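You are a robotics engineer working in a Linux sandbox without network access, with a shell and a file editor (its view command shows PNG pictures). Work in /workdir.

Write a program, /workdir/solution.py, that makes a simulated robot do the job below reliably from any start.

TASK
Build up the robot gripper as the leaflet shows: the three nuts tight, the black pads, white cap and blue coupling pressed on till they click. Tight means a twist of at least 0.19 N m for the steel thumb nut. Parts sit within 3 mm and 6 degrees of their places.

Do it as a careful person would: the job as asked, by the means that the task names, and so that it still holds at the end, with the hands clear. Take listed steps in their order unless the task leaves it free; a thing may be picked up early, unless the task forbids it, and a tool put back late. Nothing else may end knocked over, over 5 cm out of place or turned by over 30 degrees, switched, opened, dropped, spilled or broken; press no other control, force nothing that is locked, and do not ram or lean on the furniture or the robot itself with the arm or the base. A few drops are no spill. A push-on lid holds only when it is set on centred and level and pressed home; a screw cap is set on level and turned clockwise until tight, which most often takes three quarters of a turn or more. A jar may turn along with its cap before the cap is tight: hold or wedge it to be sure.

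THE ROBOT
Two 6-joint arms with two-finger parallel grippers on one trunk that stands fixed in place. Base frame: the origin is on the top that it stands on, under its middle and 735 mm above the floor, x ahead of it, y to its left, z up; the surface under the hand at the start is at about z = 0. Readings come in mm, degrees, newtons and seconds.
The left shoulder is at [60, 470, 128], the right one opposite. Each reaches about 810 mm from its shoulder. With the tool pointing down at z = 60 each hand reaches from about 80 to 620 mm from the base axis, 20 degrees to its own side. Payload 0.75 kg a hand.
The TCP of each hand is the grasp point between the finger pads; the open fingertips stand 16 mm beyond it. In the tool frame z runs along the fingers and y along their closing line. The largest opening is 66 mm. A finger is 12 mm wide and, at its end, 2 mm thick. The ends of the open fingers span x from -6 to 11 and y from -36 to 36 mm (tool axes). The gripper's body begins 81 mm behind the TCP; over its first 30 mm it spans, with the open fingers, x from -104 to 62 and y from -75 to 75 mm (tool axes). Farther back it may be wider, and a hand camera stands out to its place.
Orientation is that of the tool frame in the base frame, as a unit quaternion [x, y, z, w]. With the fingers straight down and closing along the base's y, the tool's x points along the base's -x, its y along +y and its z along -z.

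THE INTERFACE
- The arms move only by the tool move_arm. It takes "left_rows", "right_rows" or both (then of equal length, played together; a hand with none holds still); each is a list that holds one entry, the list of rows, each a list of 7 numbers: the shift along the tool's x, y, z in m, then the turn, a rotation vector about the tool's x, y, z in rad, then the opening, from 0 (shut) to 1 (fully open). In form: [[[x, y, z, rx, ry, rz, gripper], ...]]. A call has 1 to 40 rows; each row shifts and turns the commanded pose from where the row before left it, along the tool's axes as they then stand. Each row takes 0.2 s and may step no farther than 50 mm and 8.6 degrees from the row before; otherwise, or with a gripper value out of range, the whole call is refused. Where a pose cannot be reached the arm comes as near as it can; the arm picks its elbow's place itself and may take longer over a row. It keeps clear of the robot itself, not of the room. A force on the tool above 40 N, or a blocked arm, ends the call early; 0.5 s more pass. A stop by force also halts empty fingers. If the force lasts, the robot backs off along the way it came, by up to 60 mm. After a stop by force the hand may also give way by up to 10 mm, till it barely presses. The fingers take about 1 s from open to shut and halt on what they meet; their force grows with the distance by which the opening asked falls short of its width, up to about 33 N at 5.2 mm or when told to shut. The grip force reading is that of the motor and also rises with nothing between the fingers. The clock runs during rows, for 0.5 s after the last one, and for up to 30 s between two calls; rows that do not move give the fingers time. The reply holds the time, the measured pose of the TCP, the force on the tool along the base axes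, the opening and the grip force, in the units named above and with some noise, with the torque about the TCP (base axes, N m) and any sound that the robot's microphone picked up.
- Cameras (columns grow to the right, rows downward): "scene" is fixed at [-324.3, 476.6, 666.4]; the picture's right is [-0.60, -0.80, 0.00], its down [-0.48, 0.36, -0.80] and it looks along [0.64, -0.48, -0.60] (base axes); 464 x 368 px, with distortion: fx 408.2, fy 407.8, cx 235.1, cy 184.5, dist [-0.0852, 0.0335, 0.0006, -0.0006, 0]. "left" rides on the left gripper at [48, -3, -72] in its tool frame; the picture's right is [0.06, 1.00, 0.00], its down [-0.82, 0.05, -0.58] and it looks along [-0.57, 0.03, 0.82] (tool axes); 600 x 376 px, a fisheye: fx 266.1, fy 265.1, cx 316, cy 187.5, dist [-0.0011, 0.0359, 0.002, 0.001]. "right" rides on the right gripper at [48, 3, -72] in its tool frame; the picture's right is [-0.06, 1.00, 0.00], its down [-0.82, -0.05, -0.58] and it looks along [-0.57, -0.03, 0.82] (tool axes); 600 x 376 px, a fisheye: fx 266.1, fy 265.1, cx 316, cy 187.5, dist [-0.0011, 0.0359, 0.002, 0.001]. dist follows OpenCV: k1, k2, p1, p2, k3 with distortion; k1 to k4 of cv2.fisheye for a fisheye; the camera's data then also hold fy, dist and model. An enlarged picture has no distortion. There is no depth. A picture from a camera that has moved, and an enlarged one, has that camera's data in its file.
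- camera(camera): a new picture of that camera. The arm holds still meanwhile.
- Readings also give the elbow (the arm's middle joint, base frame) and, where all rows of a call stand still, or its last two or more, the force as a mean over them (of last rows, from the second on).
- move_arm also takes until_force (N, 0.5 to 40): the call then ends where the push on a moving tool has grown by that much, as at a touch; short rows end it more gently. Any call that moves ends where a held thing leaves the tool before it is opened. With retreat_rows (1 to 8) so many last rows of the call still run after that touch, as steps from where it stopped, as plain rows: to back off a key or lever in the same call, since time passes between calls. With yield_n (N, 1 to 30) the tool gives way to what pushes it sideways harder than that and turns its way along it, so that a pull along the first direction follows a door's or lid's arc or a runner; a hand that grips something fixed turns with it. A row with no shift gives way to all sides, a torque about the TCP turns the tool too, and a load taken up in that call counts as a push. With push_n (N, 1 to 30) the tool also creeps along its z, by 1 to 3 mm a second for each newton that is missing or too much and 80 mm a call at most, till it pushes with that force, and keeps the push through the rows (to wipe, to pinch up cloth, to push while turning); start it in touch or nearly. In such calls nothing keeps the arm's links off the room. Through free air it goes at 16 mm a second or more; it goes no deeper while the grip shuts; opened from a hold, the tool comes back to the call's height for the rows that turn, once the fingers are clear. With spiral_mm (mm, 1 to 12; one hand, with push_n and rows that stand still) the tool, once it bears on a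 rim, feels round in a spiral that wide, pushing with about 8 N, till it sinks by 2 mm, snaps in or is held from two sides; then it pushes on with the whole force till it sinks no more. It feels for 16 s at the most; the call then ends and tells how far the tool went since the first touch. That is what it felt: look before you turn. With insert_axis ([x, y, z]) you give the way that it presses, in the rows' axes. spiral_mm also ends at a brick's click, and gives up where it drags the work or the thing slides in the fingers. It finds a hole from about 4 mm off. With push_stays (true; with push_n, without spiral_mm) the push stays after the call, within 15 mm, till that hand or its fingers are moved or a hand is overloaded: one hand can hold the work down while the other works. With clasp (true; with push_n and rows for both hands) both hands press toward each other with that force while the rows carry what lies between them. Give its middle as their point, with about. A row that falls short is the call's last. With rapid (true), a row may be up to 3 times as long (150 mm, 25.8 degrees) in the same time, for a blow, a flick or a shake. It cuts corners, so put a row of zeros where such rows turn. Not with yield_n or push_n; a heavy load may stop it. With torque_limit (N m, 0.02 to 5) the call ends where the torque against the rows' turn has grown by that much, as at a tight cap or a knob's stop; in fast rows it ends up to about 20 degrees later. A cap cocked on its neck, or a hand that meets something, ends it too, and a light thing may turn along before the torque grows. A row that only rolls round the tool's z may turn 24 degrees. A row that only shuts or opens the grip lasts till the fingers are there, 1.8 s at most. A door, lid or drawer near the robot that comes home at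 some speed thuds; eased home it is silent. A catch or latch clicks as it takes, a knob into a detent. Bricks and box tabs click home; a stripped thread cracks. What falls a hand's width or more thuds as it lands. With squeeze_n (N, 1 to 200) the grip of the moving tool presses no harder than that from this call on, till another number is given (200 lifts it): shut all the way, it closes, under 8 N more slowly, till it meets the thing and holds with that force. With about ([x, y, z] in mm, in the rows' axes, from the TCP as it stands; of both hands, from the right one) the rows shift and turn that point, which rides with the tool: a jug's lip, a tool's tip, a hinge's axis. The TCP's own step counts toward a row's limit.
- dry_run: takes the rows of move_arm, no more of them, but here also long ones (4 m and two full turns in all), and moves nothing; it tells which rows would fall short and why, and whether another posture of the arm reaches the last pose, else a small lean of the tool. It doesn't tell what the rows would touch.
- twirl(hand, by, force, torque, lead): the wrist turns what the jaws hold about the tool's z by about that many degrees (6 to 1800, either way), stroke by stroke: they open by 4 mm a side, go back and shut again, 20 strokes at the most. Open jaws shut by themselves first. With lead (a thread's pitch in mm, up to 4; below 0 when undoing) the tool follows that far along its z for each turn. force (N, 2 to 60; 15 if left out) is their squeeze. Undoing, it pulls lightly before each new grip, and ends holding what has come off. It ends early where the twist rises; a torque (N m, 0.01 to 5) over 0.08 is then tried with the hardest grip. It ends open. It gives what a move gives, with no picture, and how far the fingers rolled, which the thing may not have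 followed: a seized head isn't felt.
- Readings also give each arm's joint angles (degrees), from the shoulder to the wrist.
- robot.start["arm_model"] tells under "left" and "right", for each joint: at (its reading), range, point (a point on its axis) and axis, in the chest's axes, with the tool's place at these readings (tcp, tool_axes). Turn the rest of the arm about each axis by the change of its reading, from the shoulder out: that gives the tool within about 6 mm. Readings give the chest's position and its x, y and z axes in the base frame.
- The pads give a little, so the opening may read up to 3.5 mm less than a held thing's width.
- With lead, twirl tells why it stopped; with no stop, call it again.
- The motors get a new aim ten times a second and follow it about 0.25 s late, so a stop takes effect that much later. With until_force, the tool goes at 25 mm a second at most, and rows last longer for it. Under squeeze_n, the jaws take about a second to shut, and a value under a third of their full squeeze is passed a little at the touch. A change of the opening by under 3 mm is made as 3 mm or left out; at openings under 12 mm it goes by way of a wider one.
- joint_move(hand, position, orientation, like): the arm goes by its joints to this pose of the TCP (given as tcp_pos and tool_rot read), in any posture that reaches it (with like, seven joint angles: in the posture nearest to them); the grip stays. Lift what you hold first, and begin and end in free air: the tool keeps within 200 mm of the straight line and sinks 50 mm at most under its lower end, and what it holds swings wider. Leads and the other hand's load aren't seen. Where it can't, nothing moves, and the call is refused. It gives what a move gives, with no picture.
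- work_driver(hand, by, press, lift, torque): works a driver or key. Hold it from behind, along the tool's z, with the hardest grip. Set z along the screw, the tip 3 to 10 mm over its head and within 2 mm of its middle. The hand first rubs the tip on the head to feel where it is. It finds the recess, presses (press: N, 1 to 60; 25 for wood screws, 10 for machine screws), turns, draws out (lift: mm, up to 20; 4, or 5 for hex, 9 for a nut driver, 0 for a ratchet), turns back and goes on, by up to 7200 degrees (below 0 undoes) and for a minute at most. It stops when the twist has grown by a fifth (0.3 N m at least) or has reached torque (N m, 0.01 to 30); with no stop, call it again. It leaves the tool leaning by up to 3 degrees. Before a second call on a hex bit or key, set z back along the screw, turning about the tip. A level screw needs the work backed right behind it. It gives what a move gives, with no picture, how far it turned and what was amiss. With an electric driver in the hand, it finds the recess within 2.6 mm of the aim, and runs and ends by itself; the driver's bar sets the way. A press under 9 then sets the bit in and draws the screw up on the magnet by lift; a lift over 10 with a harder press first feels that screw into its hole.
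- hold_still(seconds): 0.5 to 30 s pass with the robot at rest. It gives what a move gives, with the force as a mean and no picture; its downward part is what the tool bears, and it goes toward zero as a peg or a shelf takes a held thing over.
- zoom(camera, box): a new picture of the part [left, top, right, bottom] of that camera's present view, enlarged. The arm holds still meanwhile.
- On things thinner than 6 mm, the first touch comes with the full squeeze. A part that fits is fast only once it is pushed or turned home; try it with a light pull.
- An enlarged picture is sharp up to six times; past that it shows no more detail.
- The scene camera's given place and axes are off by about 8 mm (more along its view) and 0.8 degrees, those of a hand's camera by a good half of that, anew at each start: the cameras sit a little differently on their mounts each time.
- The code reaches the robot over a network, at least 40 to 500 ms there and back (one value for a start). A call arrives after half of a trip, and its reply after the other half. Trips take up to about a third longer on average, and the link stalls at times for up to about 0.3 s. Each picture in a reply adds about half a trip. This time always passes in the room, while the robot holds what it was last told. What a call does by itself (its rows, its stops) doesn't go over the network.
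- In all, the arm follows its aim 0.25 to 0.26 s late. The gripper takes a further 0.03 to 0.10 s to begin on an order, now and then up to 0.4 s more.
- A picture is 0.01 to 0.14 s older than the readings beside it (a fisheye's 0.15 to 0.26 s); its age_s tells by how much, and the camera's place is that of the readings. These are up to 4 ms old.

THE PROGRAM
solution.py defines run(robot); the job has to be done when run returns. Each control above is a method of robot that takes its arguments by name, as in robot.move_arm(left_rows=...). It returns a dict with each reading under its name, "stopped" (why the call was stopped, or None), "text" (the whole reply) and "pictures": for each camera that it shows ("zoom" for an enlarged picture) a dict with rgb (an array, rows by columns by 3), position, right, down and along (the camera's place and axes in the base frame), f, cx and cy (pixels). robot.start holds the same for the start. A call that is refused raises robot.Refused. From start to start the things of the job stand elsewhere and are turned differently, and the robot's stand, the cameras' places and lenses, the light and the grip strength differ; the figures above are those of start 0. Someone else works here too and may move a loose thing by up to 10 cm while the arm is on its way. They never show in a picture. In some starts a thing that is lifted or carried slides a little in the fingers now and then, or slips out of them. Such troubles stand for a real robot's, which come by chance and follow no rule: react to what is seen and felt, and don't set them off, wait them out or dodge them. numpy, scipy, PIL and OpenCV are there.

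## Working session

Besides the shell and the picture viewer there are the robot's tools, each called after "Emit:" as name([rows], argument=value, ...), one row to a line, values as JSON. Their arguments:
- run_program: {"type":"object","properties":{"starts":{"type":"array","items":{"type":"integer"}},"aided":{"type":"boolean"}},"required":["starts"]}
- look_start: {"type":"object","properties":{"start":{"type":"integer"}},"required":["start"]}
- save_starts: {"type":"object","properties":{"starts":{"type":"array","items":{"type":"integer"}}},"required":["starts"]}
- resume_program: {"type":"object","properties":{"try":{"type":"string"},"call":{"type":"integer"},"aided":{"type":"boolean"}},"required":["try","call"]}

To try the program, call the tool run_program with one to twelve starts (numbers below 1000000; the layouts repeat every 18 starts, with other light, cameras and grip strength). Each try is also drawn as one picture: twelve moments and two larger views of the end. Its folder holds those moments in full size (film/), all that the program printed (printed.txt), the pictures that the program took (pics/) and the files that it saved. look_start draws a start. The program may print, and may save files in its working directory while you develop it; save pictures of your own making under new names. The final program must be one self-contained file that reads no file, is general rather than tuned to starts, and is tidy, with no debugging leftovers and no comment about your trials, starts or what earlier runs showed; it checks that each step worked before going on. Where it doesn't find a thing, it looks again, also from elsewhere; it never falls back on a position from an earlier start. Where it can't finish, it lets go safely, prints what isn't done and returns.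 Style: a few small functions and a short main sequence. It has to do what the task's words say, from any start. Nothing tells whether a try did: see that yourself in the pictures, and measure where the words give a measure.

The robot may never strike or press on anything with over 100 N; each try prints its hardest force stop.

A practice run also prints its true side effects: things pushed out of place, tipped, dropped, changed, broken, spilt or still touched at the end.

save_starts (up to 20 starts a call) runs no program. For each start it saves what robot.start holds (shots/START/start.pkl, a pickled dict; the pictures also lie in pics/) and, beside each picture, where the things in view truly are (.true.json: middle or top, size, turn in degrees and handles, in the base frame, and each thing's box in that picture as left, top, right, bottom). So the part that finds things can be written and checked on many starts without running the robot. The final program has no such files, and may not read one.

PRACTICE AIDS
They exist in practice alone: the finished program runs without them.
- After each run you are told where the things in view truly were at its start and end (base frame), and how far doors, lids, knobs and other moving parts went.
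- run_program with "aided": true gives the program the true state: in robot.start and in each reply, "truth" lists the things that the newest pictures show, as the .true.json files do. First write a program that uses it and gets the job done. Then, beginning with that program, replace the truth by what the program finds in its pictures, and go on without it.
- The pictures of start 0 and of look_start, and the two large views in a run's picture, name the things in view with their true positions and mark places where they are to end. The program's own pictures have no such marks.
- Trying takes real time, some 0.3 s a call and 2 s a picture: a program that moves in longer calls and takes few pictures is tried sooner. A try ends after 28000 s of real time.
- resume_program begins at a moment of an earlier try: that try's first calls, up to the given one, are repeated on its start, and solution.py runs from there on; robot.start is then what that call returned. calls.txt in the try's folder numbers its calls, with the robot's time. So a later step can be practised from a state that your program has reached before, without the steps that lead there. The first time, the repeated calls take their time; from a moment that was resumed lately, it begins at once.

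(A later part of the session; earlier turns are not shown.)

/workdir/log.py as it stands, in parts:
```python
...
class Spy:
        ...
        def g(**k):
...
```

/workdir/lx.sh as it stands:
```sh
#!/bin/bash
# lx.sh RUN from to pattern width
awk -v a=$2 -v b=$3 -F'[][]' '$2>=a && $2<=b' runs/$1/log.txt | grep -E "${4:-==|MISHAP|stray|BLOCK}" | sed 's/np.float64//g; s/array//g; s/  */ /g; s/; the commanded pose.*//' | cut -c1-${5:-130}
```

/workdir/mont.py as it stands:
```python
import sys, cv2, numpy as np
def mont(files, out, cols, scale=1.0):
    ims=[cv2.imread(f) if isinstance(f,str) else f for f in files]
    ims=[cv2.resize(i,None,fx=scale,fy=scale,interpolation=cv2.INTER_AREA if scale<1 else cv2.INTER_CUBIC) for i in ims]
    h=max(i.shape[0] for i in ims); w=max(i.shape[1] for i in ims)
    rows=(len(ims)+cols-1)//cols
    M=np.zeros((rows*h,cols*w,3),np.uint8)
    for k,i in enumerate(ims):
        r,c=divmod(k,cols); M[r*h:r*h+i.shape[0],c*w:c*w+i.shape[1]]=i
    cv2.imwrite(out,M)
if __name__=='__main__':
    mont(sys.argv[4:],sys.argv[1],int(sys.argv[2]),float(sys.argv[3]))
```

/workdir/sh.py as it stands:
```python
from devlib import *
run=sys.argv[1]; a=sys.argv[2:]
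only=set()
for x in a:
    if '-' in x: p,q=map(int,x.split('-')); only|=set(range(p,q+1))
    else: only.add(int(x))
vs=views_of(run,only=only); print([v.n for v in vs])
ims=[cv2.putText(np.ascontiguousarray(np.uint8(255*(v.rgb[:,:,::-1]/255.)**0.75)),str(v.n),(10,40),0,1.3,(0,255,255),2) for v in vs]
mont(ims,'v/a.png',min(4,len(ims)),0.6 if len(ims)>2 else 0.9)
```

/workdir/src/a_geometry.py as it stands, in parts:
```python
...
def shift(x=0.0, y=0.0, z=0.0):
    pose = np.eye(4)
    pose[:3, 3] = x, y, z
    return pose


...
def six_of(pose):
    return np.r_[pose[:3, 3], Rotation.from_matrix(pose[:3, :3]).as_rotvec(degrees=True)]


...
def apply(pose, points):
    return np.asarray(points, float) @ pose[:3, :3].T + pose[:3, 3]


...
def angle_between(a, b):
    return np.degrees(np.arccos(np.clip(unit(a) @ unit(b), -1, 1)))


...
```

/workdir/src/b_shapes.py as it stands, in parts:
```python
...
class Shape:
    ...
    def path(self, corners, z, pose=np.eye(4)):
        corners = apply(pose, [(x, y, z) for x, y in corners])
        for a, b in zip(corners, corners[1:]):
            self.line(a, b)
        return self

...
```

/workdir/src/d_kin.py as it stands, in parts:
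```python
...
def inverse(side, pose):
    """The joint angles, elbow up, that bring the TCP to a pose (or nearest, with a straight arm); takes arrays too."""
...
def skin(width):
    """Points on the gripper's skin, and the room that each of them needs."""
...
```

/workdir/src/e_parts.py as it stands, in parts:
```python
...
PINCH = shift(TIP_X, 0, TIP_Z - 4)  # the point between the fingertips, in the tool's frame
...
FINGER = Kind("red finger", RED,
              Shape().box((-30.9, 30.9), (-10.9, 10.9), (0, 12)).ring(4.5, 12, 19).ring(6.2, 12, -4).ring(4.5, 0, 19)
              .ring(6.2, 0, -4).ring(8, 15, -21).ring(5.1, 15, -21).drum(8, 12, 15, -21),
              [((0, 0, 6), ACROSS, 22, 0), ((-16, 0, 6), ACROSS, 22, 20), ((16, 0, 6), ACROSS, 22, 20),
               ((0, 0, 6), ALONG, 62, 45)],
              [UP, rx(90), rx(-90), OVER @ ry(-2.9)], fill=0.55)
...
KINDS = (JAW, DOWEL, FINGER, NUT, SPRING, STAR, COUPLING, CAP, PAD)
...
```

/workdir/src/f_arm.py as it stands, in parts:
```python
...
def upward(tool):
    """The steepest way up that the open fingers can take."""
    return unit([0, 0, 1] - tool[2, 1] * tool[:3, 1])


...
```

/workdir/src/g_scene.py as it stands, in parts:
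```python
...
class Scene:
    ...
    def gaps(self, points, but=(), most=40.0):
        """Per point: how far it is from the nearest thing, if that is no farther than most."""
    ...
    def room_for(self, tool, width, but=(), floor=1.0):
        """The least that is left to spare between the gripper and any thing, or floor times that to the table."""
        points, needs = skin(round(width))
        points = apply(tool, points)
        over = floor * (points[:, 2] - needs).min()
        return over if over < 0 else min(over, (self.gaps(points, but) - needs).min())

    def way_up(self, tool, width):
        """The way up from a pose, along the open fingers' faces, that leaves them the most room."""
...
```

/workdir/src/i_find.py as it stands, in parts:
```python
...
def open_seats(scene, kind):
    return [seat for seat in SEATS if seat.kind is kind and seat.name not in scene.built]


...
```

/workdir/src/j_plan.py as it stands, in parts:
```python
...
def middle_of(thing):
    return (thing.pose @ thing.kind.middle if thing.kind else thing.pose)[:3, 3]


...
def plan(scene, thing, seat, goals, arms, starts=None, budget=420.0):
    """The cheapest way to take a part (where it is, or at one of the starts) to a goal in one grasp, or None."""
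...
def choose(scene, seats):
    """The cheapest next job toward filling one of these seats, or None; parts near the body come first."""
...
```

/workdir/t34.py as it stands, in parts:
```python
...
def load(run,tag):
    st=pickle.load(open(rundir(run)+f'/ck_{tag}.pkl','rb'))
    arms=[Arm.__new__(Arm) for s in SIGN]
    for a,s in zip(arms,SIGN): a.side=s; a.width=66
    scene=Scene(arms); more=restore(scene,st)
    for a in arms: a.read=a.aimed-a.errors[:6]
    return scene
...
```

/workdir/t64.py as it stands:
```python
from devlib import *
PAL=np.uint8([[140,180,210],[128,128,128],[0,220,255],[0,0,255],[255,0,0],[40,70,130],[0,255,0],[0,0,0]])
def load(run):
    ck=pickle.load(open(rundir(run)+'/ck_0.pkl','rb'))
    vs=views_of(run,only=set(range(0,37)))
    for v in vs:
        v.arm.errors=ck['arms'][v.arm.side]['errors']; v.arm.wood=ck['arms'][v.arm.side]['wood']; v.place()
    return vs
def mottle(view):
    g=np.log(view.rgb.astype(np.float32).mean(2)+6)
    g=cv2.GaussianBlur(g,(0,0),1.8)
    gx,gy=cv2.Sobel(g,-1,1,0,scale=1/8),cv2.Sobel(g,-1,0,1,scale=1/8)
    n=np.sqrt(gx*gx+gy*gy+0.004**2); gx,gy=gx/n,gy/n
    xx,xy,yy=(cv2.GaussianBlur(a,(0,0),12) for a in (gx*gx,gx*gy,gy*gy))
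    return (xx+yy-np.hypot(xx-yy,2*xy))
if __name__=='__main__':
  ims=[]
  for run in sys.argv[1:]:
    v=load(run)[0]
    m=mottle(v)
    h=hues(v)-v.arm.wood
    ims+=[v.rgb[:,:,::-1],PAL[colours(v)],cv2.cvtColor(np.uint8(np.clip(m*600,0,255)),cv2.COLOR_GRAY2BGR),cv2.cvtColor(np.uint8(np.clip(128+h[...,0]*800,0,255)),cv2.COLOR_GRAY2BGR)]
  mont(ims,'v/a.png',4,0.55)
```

View /workdir/runs/040_start85/film.png

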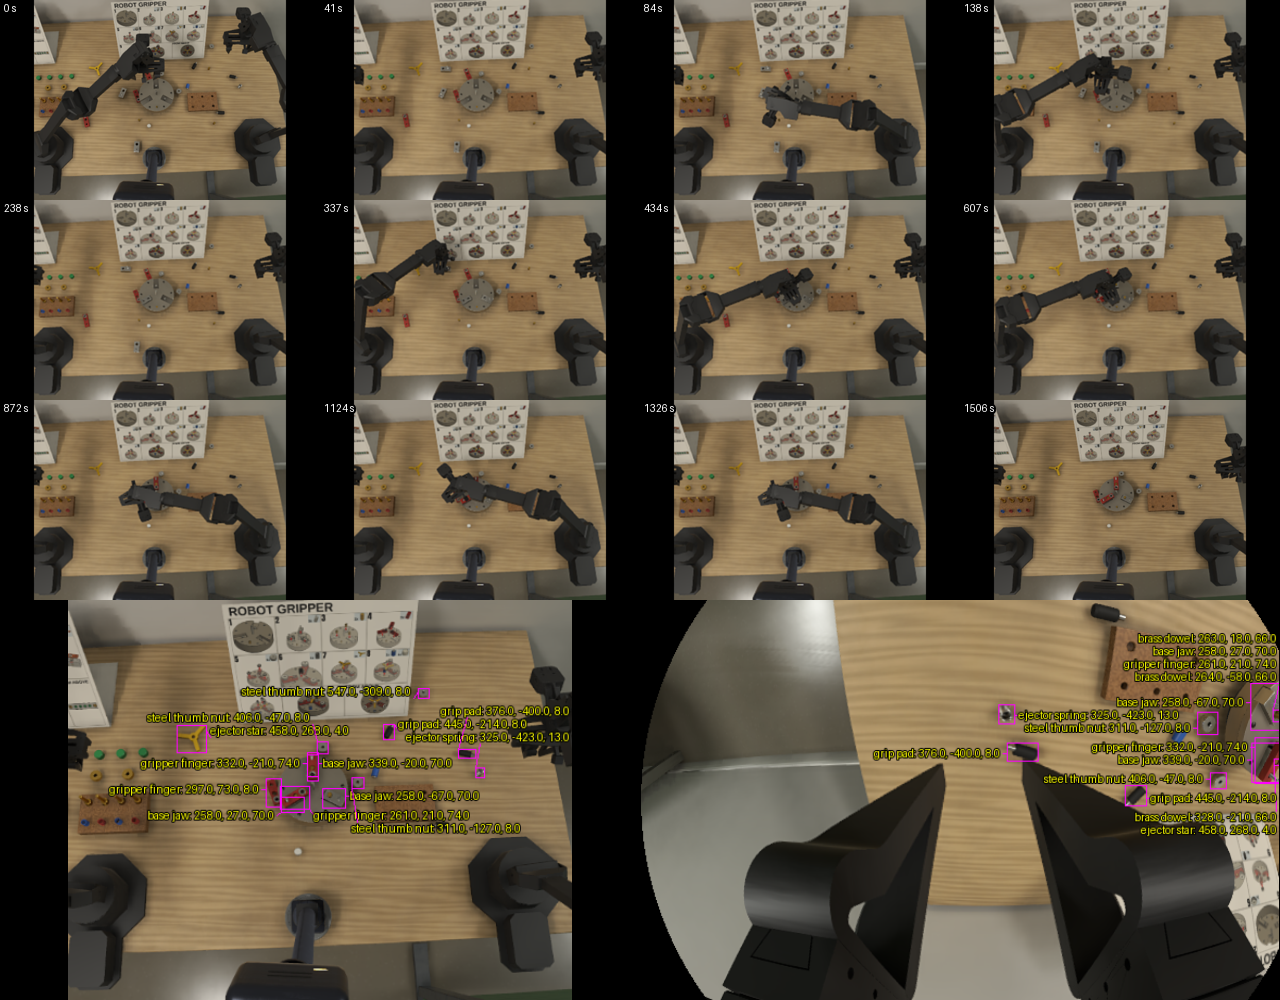

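View /workdir/v/a.png

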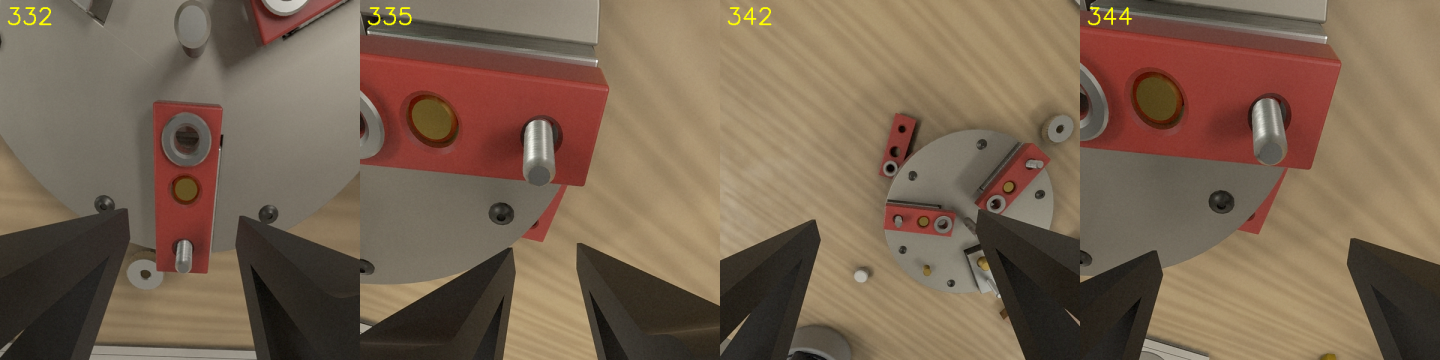

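```bash
cd /workdir && cat devlib.py; cat t66.py | head -40
```

```text
import pickle, sys, time, json, glob, os, re
for _f in sorted(glob.glob('/workdir/src/*.py')): exec(compile(open(_f).read(),_f,'exec'))
np.set_printoptions(precision=2, suppress=True, linewidth=200)
from mont import mont
_old=open('/workdir/devlib_old.py').read()
exec(_old[_old.index('def campose'):_old.index('def fingers')]); exec(_old[_old.index('def calib_shape'):_old.index('def cal_of')])
say=print
class FakeArm:
    mount=Arm.mount
    def __init__(s,side,errors=None,width=66): s.side=side; s.errors=np.zeros(12) if errors is None else errors; s.width=width
def rundir(run):
    return glob.glob(f'/workdir/runs/{run}')[0]
def views_of(run,shared=False,only=None):
    d=rundir(run); S=pickle.load(open(d+'/shots.pkl','rb')); files={int(os.path.basename(f).split('_')[0]):f for f in glob.glob(d+'/pics/*zoom.png')}
    order=sorted(files); arms={s:FakeArm(s) for s in SIGN}; out=[]
    if len(order)>len(S): order=order[len(order)-len(S):]
    for s,k in zip(S,order):
        if only is not None and s['n'] not in only: continue
        s['rgb']=cv2.imread(files[k])[:,:,::-1].copy()
        a=arms[s['side']] if shared else FakeArm(s['side'],s['errors']); a.wood=s.get('wood'); a.width=s['width']
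        a.mountings=[np.zeros(6)]*3; a.read=np.array([0,0,90,0,90,0.])
        v=View(s,a); v.n=s['n']; out.append(v)
        if 'read' in s: v.read=s['read']; v.place()
    return (out,arms) if shared else out
def truth(start):
    d={}
    for c in('scene','left','right'):
        t=json.load(open(f'/workdir/shots/{start%18}/pics/000_{c}.true.json')); t=t['things'] if 'things' in t else t
        for x in t: d[(x['name'],tuple(x['centre']))]=x
    return list(d.values())
from t64 import *
import devlib
class S: pass
for run in sys.argv[1:]:
    out=[]
    devlib.say=lambda *a: out.append([round(x) for x in (*a[1],*a[2])]+[round(float(a[3]),2),round(float(a[4]),2)])
    sc=S(); sc.things=[]; mark_boards(sc,load(run)); print(run,out,flush=True)
```

```bash
cd /workdir && cat t60.py | head -30; grep -l "restore" t*.py x*.py | head
```

```text
from devlib import *
import sys
run=sys.argv[1]; ns=[int(a) for a in sys.argv[2:]]
ims=[]
for v in views_of(run,only=ns):
    im=v.rgb.copy()
    sh=fingertips(v.width)
    o=Outline(v,sh,v.tool,False) if 0 else None
    px=v.project(apply(v.tool,sh.points))
    for p in px: cv2.circle(im,tuple(np.int32(p)),1,(0,255,0),-1)
    v.screens=[]
    pose,score,_=fit([v],sh,v.tool,[1,1,1.5,.05,.05,.5])
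    pose2,score2,_=fit([v],sh,v.tool,[4,4,6,.05,.05,.5])
    print(v.n,v.arm.side,v.width,v.read,six_of(inv(v.tool)@pose),round(score,2),six_of(inv(v.tool)@pose2),round(score2,2))
    ims.append(im)
mont(ims,'v/a.png') if mont.__code__.co_argcount>1 else None
t34.py
x10.py
x11.py
x2.py
x8.py
```

```bash
cd /workdir && cat t34.py | head -30
```

```text
from devlib import *
exec(open('log.py').read().split('def restore')[1].join(['def restore','']).split('UNTIL=99')[0])
_N=[0]
def load(run,tag):
    st=pickle.load(open(rundir(run)+f'/ck_{tag}.pkl','rb'))
    arms=[Arm.__new__(Arm) for s in SIGN]
    for a,s in zip(arms,SIGN): a.side=s; a.width=66
    scene=Scene(arms); more=restore(scene,st)
    for a in arms: a.read=a.aimed-a.errors[:6]
    return scene
if __name__=='__main__':
    scene=load('028_start16',8)
    def show(): print([(t.kind and t.kind.name,middle_of(t).round(),round(t.score,2),t.pose[2,2].round(1)) for t in scene.things if t.loose and np.hypot(*(middle_of(t)[:2]-[200,-110]))<90])
    show()
    scene.things=[t for t in scene.things if t.kind is not FINGER]
    say=lambda *a:0
    import builtins
    for v in views_of('028_start16',only={333,369,373,375,377}):
        take_in(scene,v); print(v.n); show()
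    seats=[s for s in SEATS if s.kind is FINGER and s.name not in scene.built]
    print(choose(scene,seats))
```

```bash
cd /workdir && cat > t70.py <<'EOF'
from t34 import *
scene=load('040_start85',8)
seats=open_seats(scene,FINGER)
job=choose(scene,seats); thing=job.thing
way=plan(scene,thing,job.seat,job.goals,[job.arm])
part=way.take.part; tool=part@way.grasp.tool
print(six_of(part),six_of(tool),way.take.opening,'room',scene.room_for(tool,way.take.opening,floor=20))
print('grasp',six_of(way.grasp.tool@PINCH))
up=scene.way_up(tool,way.take.opening); print('up',up,upward(tool))
for far in (0,4,8,12,18,24,30,38,46,54,62,70,90):
    t=shift(*far*up)@tool; pts,needs=skin(round(way.take.opening)); g=scene.gaps(apply(t,pts),[thing]); k=(g-needs).argmin()
    print(far,round((g-needs).min(),1),round(g.min(),1),pts[k].round(),apply(t,pts[k]).round())
EOF
python3 t70.py
```

```text
[296.03  73.84  -1.5   -0.17   0.06  18.99] [ 274.28   66.41   17.4  -173.45  -29.05  -24.28] 30 room -0.02209274748676604
grasp [-16.41   0.     7.44 178.25   0.    25.05]
up [-0.  0.  1.] [-0.  0.  1.]
0 -20.7 -19.4 [-11.  24.  -7.] [270.  40.  21.]
4 -20.7 -19.4 [-11.  24.  -7.] [270.  40.  25.]
8 -18.4 -17.3 [-9. 23. -2.] [273.  42.  25.]
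12 -17.6 -16.4 [-9. 23. -2.] [273.  42.  29.]
18 -15.7 -14.7 [-7. 21.  3.] [275.  44.  31.]
24 -13.1 -12.2 [-6. 20.  7.] [277.  46.  33.]
30 -11.2 -10.5 [-3. 18. 14.] [281.  50.  33.]
38 -7.4 -6.8 [-2. 15. 17.] [281.  53.  39.]
46 -6.6 -5.9 [ 5. 18. 14.] [288.  52.  52.]
54 -3.4 -2.8 [-2. 15. 17.] [281.  53.  55.]
62 4.6 5.2 [-11.  24.  -7.] [270.  40.  83.]
70 8.1 9.6 [-16.  18. -20.] [261.  43. 103.]
90 17.1 18.3 [-9. 17. -2.] [271.  48. 107.]
```

```bash
cd /workdir && ./lx.sh 040_start81 460 598 "==|MISHAP|STOP|TEXT|nut at|twist|regrip|lower|inspect|BLOCK" 170 | tail -62
```

```text
[460] inspect [ 0.2 -0.03 0.4 0.3 0.26 -0. ] 0.8 0.86 22
[460] == thumb nut thumb nut 2 right 6 [ 160.81 -264.59 7.52]
[487] lower 13.0 [ 0.14 0.41 11.55 -0.03 0.11] [0.2, 2.9, 3.1] False
[488] lower 9.0 [ 0.4 0.17 8.55 -0.07 0.02] [1.0, 2.3, 2.7] False
[489] lower 5.0 [0.33 0.7 7.14 0.05 0.05] [1.4, 4.5, 12.5] False
[490] lower 3.0 [ 0.38 0.64 7.04 -0.05 -0.17] [0.5, 3.6, 13.0] False
[496] inspect [ 0.72 0.26 6.22 -0.41 0.27 -0. ] 0.81 0.8 28
[496] regrip [ 0.1 -1.1 -10.35]
[497] nut at 6.12
[504] inspect [-0.04 -0.1 6.77 0.57 0.39 -0. ] 0.76 0.79 26
[504] regrip [ 1.16 -1.95 -1.99]
[506] nut at 5.86
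[513] inspect [ 0.13 0.23 4.5 -0.36 -0.01 0. ] 0.8 0.79 26
[513] regrip [ 0.22 -0.44 -1.43]
[513] nut at 4.8
[520] inspect [ 0.1 0.3 4.06 -0.51 -0.09 0. ] 0.8 0.8 26
[520] regrip [-0.06 -1.08 -2.67]
[521] nut at 3.98
[528] inspect [ 0.47 0.36 2.9 -0.68 0.24 0. ] 0.8 0.79 27
[528] regrip [-1.24 -1.42 -3.92]
[529] nut at 3.03
[536] inspect [ 0.22 0.2 1.68 -0.3 -0.02 0. ] 0.8 0.79 27
[536] regrip [-0.34 -0.9 -4.09]
[537] nut at 1.97
[577] twist 41 [0.04 0.04 0.02 0.03 0.02 0.02 0.01 0.01 0.04 0.05 0.03 0.04 0.04 0.06 0.04 0.05 0.04 0.05] 0.05 -0.0 25.1 [-0.44 0.2 -3.68]
[580] STOP move_arm stopped in row 23 (right hand): the force on the tool passed its limit at 55 N (the readings are from after the stop)
[580] MISHAP stopped in row 23 (right hand): the force on the tool passed its limit at 55 N (the readings are from after the stop)
[583] inspect [ 0.31 0.47 -1.92 -0.26 0.18 -0. ] 0.38 0.34 25
[586] inspect [ 0.57 -0.25 3.81 0.2 0.36 -0. ] 0.26 0.57 16
[588] inspect [-0.14 0.3 6.17 -0.18 -0.08 0. ] 0.21 0.74 17
[590] inspect [ 0.5 0. -4.14 -0.03 0.37 0. ] 0.27 0.43 26
[590] MISHAP the part does not show in its seat
[598] == thumb nut thumb nut 2 left 12 [266.91 38.43 94.73]
```

```bash
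cd /workdir && ./lx.sh 040_start87 624 660 "." 170 | grep -v STOP | head -40
```

```text
[624] body [ 0.26 0.66 -0.74 0.33 -0.03 -0.23] 0.83
[624] inspect [ 0.51 0.49 1.23 -0.37 0.2 -0. ] 0.79 0.82 24
[624] record base jaw 3 [ 0.87 -0.18 -0.01 0. 0.01 0.04] 0.78
[624] record brass dowel 3 [-0.39 0.45 0. -0. 0. 2.38] 0.0
[624] record red finger 3 [ 0.41 0.62 -0. -0.01 -0. 0.63] 0.88
[624] record thumb nut 3 [-0.14 0.64 0.01 -0. 0. 1.5 ] 0.79
[624] CHECKPOINT 11 t 1021.8 1262.2 cpu 169 mem 219 06:58:47
[624] == thumb nut thumb nut 2 left 85 [357.73 -35.48 7.82]
[627] patch 627 [363. -43.] 173 thumb nut 0.65 0.45 ((0.96), 1.22, 0.89)
[627] patch 627 [ 388. -100.] 332 spring 0.77 1.0 ((0.86), 1.05, 1.0)
[627] patch 627 [ 342. -150.] 297 blue coupling 0.75 1.0 ((0.58), 0.83, 0.97)
[627] patch 627 [ 420. -148.] 411 black pad 0.69 1.0 ((0.8), 0.37, 1.0)
[627] seen 0.96 [357.73 -35.48 7.82] left cost 85 g0 w26 take 85 tilt 0 open 12 put 1 tilt 0 open 12
[629] reach [-3.13 -2.43 -5.99] 1.6
[630] reach [-3.61 3.68 -8.56] 2.02
[631] MISHAP something holds the hand back
[633] MISHAP stopped in row 5 (left hand): the force on the tool passed its limit at 57 N (the readings are from after the stop)
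[635] MISHAP stopped in row 5 (left hand): the force on the tool passed its limit at 63 N (the readings are from after the stop)
[637] MISHAP stopped in row 3 (left hand): the force on the tool passed its limit at 57 N (the readings are from after the stop)
[639] MISHAP stopped in row 3 (left hand): the force on the tool passed its limit at 45 N (the readings are from after the stop)
[641] MISHAP stopped in row 5 (left hand): the force on the tool passed its limit at 60 N (the readings are from after the stop)
[643] MISHAP stopped in row 4 (left hand): the force on the tool passed its limit at 63 N (the readings are from after the stop)
[646] MISHAP stopped in row 5 (left hand): the force on the tool passed its limit at 54 N (the readings are from after the stop)
[649] MISHAP stopped in row 5 (left hand): the force on the tool passed its limit at 57 N (the readings are from after the stop)
[652] MISHAP stopped in row 5 (left hand): the force on the tool passed its limit at 50 N (the readings are from after the stop)
[654] MISHAP stopped in row 5 (left hand): the force on the tool passed its limit at 40 N (the readings are from after the stop)
[659] patch 659 [ 342. -149.] 980 blue coupling 0.59 1.0 ((0.79), 0.94, 1.0)
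[659] patch 659 [ 420. -150.] 1041 black pad 0.63 1.0 ((0.82), 0.38, 1.0)
[659] patch 659 [386. -98.] 309 spring 0.79 1.0 ((0.75), 1.1, 1.0)
[659] patch 659 [184. 20.] 218 black pad 0.17 None ((0.95), 1.05, 0.23)
[659] patch 659 [357. -36.] 600 thumb nut 0.79 1.0 ((0.89), 2.09, 1.0)
[659] patch 659 [441. 168.] 461 black pad 0.81 1.0 ((0.75), 0.4, 1.0)
[659] patch 659 [346. 201.] 193 yellow star 0.85 0.11 ((0.92), 0.72, 1.0)
[659] == thumb nut None right 81 [357.73 -35.48 7.82]
```

```bash
cd /workdir && python3 sh.py 040_start81 496 520 528 536 583 586 588 590 && cp v/a.png v/b.png && python3 sh.py 040_start87 624-659; ./lx.sh 040_start81 331 460 "nut at|twist|regrip" 170
```

```text
[496, 520, 528, 536, 583, 586, 588, 590]
[624, 627, 659]
[362] regrip [ 0.52 -0.71 -3.2 ]
[364] nut at 6.07
[371] regrip [ 0.97 -0.59 -2.04]
[372] nut at 5.33
[379] regrip [ 0.05 -1.72 -1.35]
[380] nut at 4.59
[387] regrip [ 0.61 -0.52 -4.52]
[388] nut at 3.73
[395] regrip [-0.13 -0.38 -3.2 ]
[399] nut at 2.91
[406] regrip [ 0.63 -1.21 -1.82]
[409] nut at 2.16
[416] regrip [-0.31 -0.69 -2.95]
[417] nut at 1.41
[445] twist 29 [0.03 0.03 0.04 0.06 0.02 0.03 0.04 0.08 0.15 0.16 0.19 0.23 0.2 0.18 0.15 0.17 0.13 0.06] 0.21 0.5 24.8 [-0.21 -0.3 -2.06]
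[449] regrip [-0.22 -0.58 -3.5 ]
[456] twist 6 [0. 0. 0.06 0.29 0.28 0.31] 0.29 1.8 24.2 [ 0.87 -0.5 -1.19]
```

View /workdir/v/b.png

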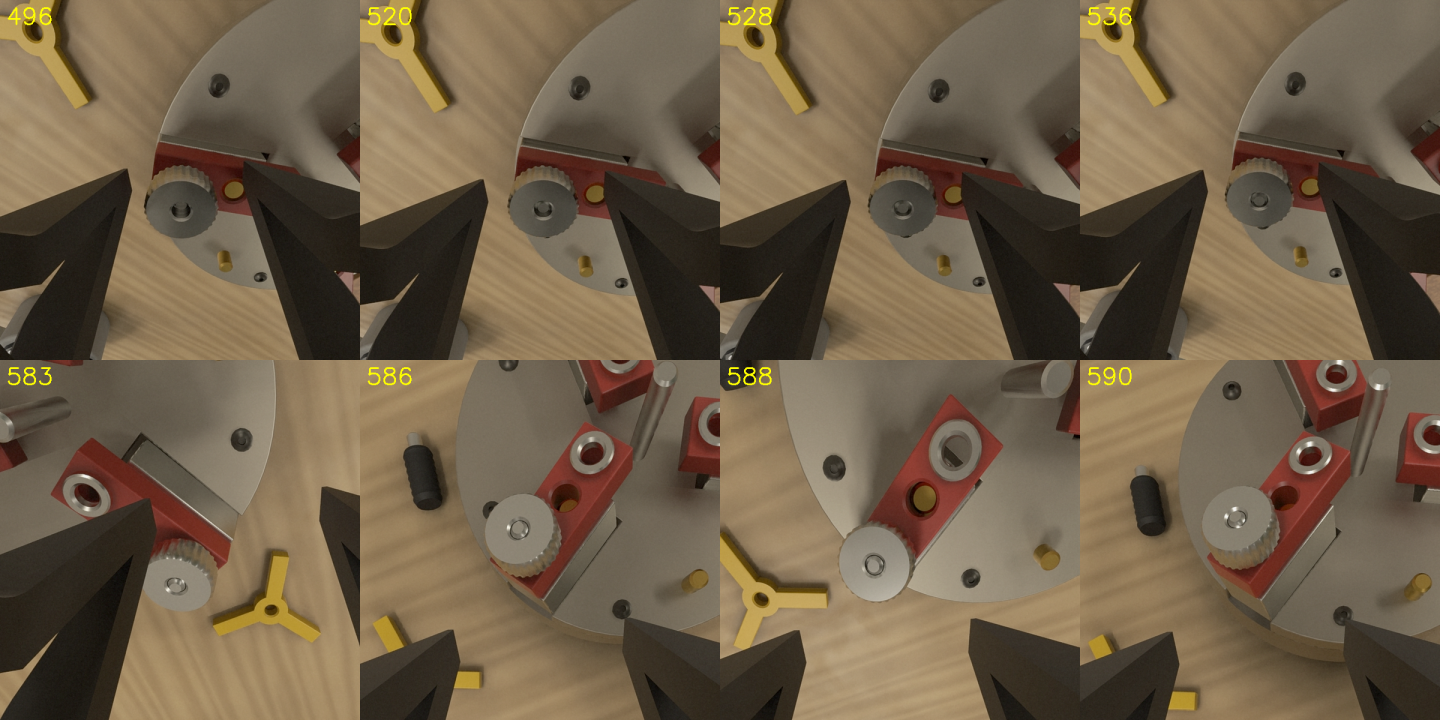

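View /workdir/v/a.png

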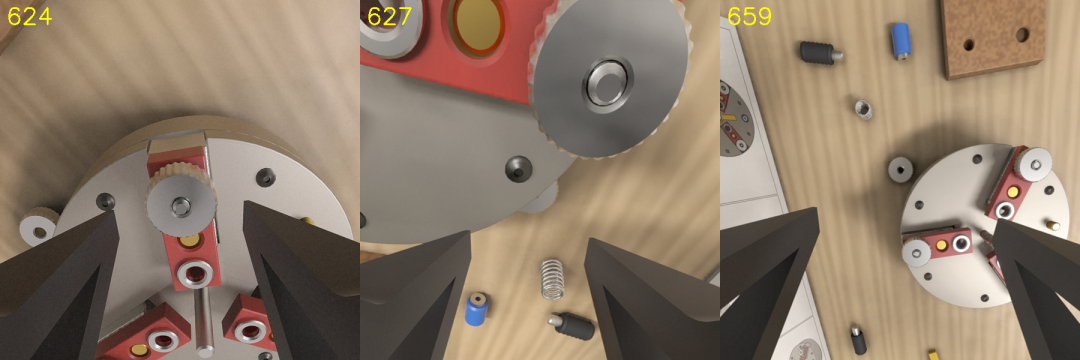

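```bash
cd /workdir && cat > t71.py <<'EOF'
from t34 import *
scene=load(sys.argv[1],sys.argv[2]); kind=globals()[sys.argv[3]]
seats=open_seats(scene,kind)
t0=time.time(); job=choose(scene,seats); thing=job.thing; print(job.cost,job.arm.side,job.seat and job.seat.name,time.time()-t0)
way=plan(scene,thing,job.seat,job.goals,[job.arm])
part=way.take.part; tool=part@way.grasp.tool
print(way.take.cost,six_of(part),six_of(tool),way.take.opening,'room',scene.room_for(tool,way.take.opening,floor=20),inverse(job.arm.side,tool))
print('grasp',six_of(way.grasp.tool@PINCH),way.grasp.width)
up=scene.way_up(tool,way.take.opening); print('up',up,upward(tool))
for far in (0,4,8,12,18,24,30,38,46,54,62,70,90):
    t=shift(*far*up)@tool; pts,needs=skin(round(way.take.opening)); g=scene.gaps(apply(t,pts),[thing]); k=(g-needs).argmin()
    print(far,round((g-needs).min(),1),round(g.min(),1),pts[k].round(),apply(t,pts[k]).round())
EOF
python3 t71.py 040_start87 11 NUT; for r in runs/039_* runs/040_*; do echo -n "$(basename $r) "; grep regrip $r/log.txt | sed 's/.*\[ *[-0-9.]* *[-0-9.]* *\([-0-9.]*\) *\]/\1/' | sort -n | head -6 | tr '\n' ' '; echo -n " | "; grep twist $r/log.txt | sed 's/.*\[ *[-0-9.]* *[-0-9.]* *\([-0-9.]*\) *\]$/\1/' | sort -n | head -3 | tr '\n' ' '; echo; done
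```

```text
85.25582181834055 left thumb nut 2 0.23363041877746582
84.69808309158977 [357.73 -35.48   0.32   0.02   0.   -45.  ] [ 358.08  -35.84   20.12  -68.88 -166.3    -0.04] 38 room 0.6859680854243626 [59.5  58.79 33.62 -0.02 87.6  14.5 ]
grasp [ -2.7   0.    7.    0.  180.    0. ] 26
up [ 0.22 -0.22  0.95] [-0. -0.  1.]
0 0.7 2.9 [ 19. -24. -37.] [328. -39.  57.]
4 2.0 4.2 [ 19. -24. -37.] [329. -40.  61.]
8 5.0 7.0 [ 18. -23. -28.] [331. -41.  56.]
12 6.2 8.2 [ 18. -23. -28.] [332. -42.  60.]
18 8.1 10.0 [ 18. -23. -28.] [333. -43.  65.]
24 11.6 13.3 [ 16. -22. -20.] [336. -45.  63.]
30 13.4 15.1 [ 16. -22. -20.] [338. -47.  69.]
38 17.4 18.9 [ 15. -22. -13.] [341. -49.  69.]
46 19.8 21.3 [ 15. -22. -13.] [343. -51.  77.]
54 23.5 24.8 [ 13. -21.  -7.] [346. -53.  79.]
62 24.9 28.2 [ -35.  -35. -200.] [372. -99. 279.]
70 24.9 31.6 [ -35.  -35. -200.] [ 373. -101.  287.]
90 24.9 39.1 [ -35.  -35. -200.] [ 378. -105.  306.]
039_start66 -5.53 -5.25 -4.18 -4.18 -3.94 -3.93  | -3.28 -3.2 -3.16 
039_start67 -4.01 -4.01 -3.61 -3.02 -2.94 -2.51  | -2.61 -1.99 -1.96 
039_start68 -6.78 -6.23 -6.13 -5.83 -3.78 -3.69  | -5.06 -2.66 -2.57 
039_start69 -6.42 -5.91 -4.9 -2.38 -1.97 -1.95  | -3.99 -3.74 -3.54 
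039_start70 -7.63 -7.22 -5.82 -4.41 -4.28 -4.18  | -4.04 -3.58 -3.28 
039_start71 -7.64 -5.21 -4.85 -4.39 -3.95 -3.63  | -3.14 -3.01 -2.3 
039_start72 -6.62 -6.39 -6.06 -5. -4.23 -4.15  | -3.76 -2.44 -2.03 
039_start73 -4.23 -4.16 -3.44 -1.56 -1.4 -1.33  | -3.26 -3.01 -2.91 
039_start74 -9.42 -6.26 -5.89 -5.68 -4.74 -4.69  | -3.78 -3.62 -3.27 
039_start75 -7.18 -5.83 -4.69 -4.37 -3.6 -3.4  | -4.1 -4.08 -3.97 
039_start76 -6.28 -6.22 -6.14 -5.82 -5.22 -4.22  | -2.96 -2.76 -2.51 
039_start77 -8.8 -4.6 -3.98 -2.28 -2.14 -2.12  | -4.01 -3.63 -2.09 
040_start78 -5.26 -3.73 -3.32 -3.19 -3.18 -2.78  | -3.17 -2.64 -2.59 
040_start79 -7.01 -5.91 -5.21 -4.43 -4.15 -2.17  | -3.98 -3.76 -3.61 
040_start80 -5.88 -4.95 -4.44 -2.97 -2.57 -2.24  | -3.24 -2.98 -2.54 
040_start81 -10.35 -7.73 -4.58 -4.52 -4.09 -3.92  | -3.68 -2.77 -2.06 
040_start82 -8.41 -4.76 -4.25 -3.38 -3.35 -3.32  | -4.21 -2.36 -1.77 
040_start83 -6.36 -5.47 -4.43 -4.03 -3.34 -2.77  | -4.13 -3.84 -3.23 
040_start84 -6.03 -5.35 -5.06 -4.33 -4.19 -3.56  | -3.58 -3.53 -2.38 
040_start85  | 
040_start86 -7.95 -6.29 -5.93 -5.48 -5.17 -4.41  | -4.17 -3.3 -3.01 
040_start87 -7.42 -4.76 -4.7 -4.11 -2.58 -2.11  | -4.01 -3.2 -2.39 
040_start88 -8.15 -5.8 -4.22 -4.01 -3.83 -3.54  | -3.76 -3.01 -2.8 
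040_start89 -6.71 -4.54 -3.85 -3.39 -2.56 -2.46  | -2.97 -1.53 -1.3 
```

```bash
cd /workdir && sed -n 626,634p runs/040_start87/calls.txt; cat > solution.py <<'EOF'
def run(robot):
    def show(r):
        print({k:r[k] for k in r if k.startswith('left')}, r.get('stopped'))
    show(robot.start)
    robot.camera(camera='left'); robot.camera(camera='scene')
    r=robot.hold_still(seconds=0.5); show(r)
    robot.zoom(camera='scene',box=[170,100,330,240])
    robot.camera(camera='right')
EOF
```

```text
626 1275.2 s move_arm
627 1275.3 s zoom
628 1281.7 s move_arm
629 1283.7 s move_arm
630 1286.2 s move_arm
631 1287.0 s move_arm
632 1287.8 s move_arm
633 1289.6 s move_arm
634 1290.4 s move_arm
```

Emit:
resume_program(try="040_start87", call=631)

```text
start 87: the program ran to its end; ended at 1289 s after 5 calls; force stops 0; side effects: none; picture: runs/041_start87/film.png
truly, at the start (base frame, mm): base jaw middle [147.0, -77.0, 24.0], turned -86.0 degrees; brass dowel middle [227.0, 196.0, 11.0], turned 20.0 degrees; gripper finger middle [138.0, 356.0, 8.0], turned 163.0 degrees; base jaw middle [85.0, 281.0, 24.0], turned -124.0 degrees; brass dowel middle [236.0, -342.0, 11.0], turned -164.0 degrees; gripper finger middle [263.0, 219.0, 8.0], turned 90.0 degrees; base jaw middle [116.0, 48.0, 24.0], turned 7.0 degrees; brass dowel middle [266.0, -87.0, 11.0], turned -42.0 degrees; gripper finger middle [61.0, 110.0, 8.0], turned 30.0 degrees; ejector spring middle [383.0, -100.0, 13.0], turned 149.0 degrees; ejector star middle [346.0, 240.0, 4.0], turned 131.0 degrees; steel thumb nut middle [416.0, -215.0, 8.0], turned 118.0 degrees; grip pad middle [442.0, 162.0, 8.0], turned -88.0 degrees; steel thumb nut middle [395.0, 112.0, 8.0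], turned 74.0 degrees; grip pad middle [414.0, -154.0, 8.0], turned 166.0 degrees; steel thumb nut middle [355.0, -40.0, 8.0], turned 71.0 degrees
truly, at the end (base frame, mm): base jaw middle [258.0, -17.0, 70.0], turned -121.0 degrees; brass dowel middle [264.0, 67.0, 66.0], turned 22.0 degrees; gripper finger middle [261.0, -11.0, 73.0], turned -120.0 degrees; base jaw middle [339.0, 30.0, 70.0], turned 0.0 degrees; brass dowel middle [328.0, 30.0, 66.0], turned 2.0 degrees; gripper finger middle [262.0, 71.0, 74.0], turned 120.0 degrees; base jaw middle [258.0, 77.0, 70.0], turned 120.0 degrees; brass dowel middle [263.0, -8.0, 66.0], turned -40.0 degrees; gripper finger middle [332.0, 30.0, 73.0], turned 0.0 degrees; ejector spring middle [383.0, -100.0, 13.0], turned 149.0 degrees; ejector star middle [346.0, 240.0, 4.0], turned 131.0 degrees; steel thumb nut middle [252.0, -27.0, 85.0], turned 131.0 degrees; steel thumb nut middle [351.0, 30.0, 85.0], turned 45.0 degrees; grip pad middle [414.0, -154.0, 8.0], turned 166.0 degrees; steel thumb nut middle [356.0, -39.0, 8.0], turned 70.0 degrees; grip pad middle [372.0, -327.0, 8.0], turned -12.0 degrees
{'left_tcp_pos': [351.9, -43.2, 22.2], 'left_tool_rot': [0.408, 0.913, 0.021, 0.003], 'left_force': [-5.9, 8.8, -0.1], 'left_moment': [-0.08, -0.07, -0.03], 'left_grip_width': 38.4, 'left_grasp_force': 0.1, 'left_joint angles': [61.0, 63.4, 0.0, 24.1, -2.0, 93.7, 12.7], 'left_elbow': [203.1, 212.0, 209.1], "left joints allow a turn about the tool's z of": [180.0, -160.0]} None
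{'left_tcp_pos': [352.6, -44.4, 25.4], 'left_tool_rot': [0.408, 0.913, 0.019, 0.005], 'left_force': [-5.2, 10.9, -0.3], 'left_mean force': [-5.87, 10.97, -0.22], 'left_moment': [-0.1, -0.1, 0.05], 'left_grip_width': 38.4, 'left_grasp_force': 0.1, 'left_joint angles': [61.1, 63.7, 0.0, 23.1, -2.0, 94.2, 12.7], 'left_elbow': [202.9, 212.0, 208.1]} None
```

```bash
cd /workdir && ls runs/041_start87/pics | tail -8; python3 - <<'EOF'
import cv2,glob
from mont import mont
fs=sorted(glob.glob('/workdir/runs/041_start87/pics/*.png'))[-4:]
ims=[cv2.resize(cv2.imread(f),(800,600)) for f in fs]
mont(ims,'/workdir/v/a.png',2,0.9)
EOF
```

```text
687_left.json
687_left.png
688_scene.json
688_scene.png
690_zoom.json
690_zoom.png
691_right.json
691_right.png
```

View /workdir/v/a.png

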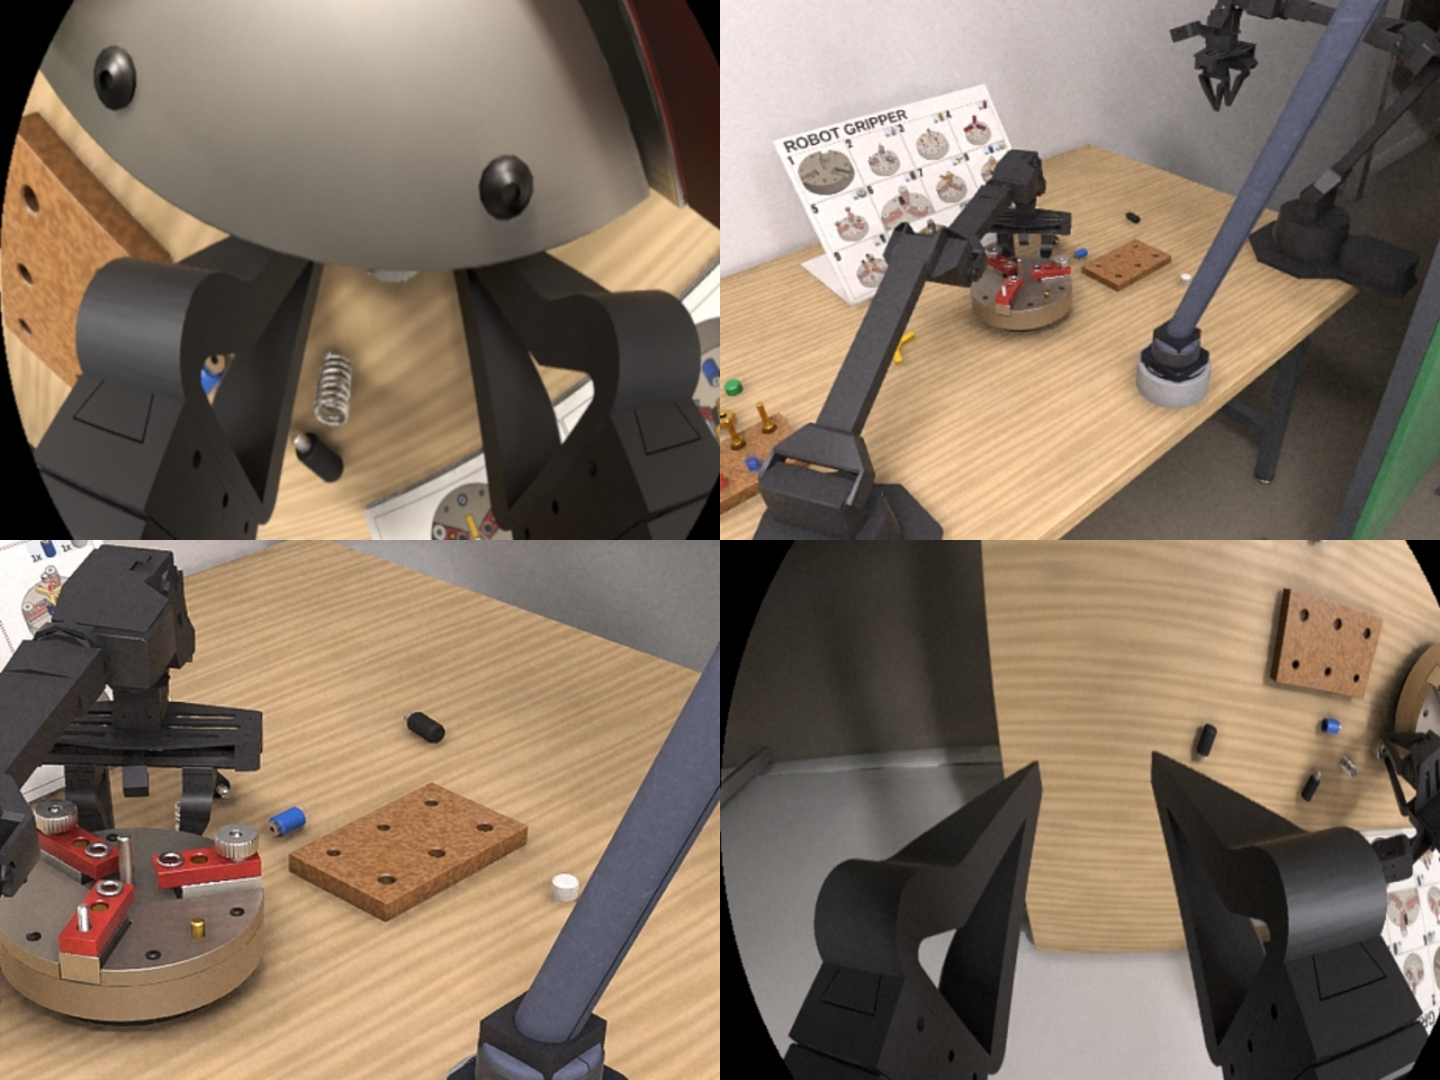

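```bash
cd /workdir && cat > t72.py <<'EOF'
from t34 import *
import devlib
out={}
for run in sorted(glob.glob('runs/039_*')+glob.glob('runs/040_*'))[int(sys.argv[2])::2]:
    run=os.path.basename(run)
    for n in range(19):
        if not os.path.exists(f'runs/{run}/ck_{n}.pkl'): continue
        scene=load(run,n); kind=next(k for k in KINDS if open_seats(scene,k))
        t0=time.time(); job=choose(scene,open_seats(scene,kind))
        if job:
            w=plan(scene,job.thing,job.seat,job.goals,[job.arm],budget=700); a=job.arm
            tools=[w.take.part@w.grasp.tool,w.put.part@w.grasp.tool]
            out[run,n]=dict(kind=kind.name,cost=round(job.cost),side=a.side,seat=job.seat and job.seat.name,q3=[round(inverse(a.side,t)[2]) for t in tools],tilt=[round(angle_between(t[:3,2],[0,0,-1])) for t in tools],at=middle_of(job.thing).round()[:2].tolist(),t=round(time.time()-t0,1))
        else: out[run,n]=dict(kind=kind.name,cost=None)
pickle.dump(out,open(f'plans_{sys.argv[1]}_{sys.argv[2]}.pkl','wb'))
EOF
export OMP_NUM_THREADS=1 OPENBLAS_NUM_THREADS=1; time (python3 t72.py old 0 & python3 t72.py old 1; wait)
```

```text
Still running in the background as job /tmp/bash_jobs.1000/e7e43eb6f471 (pid 22978).
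```

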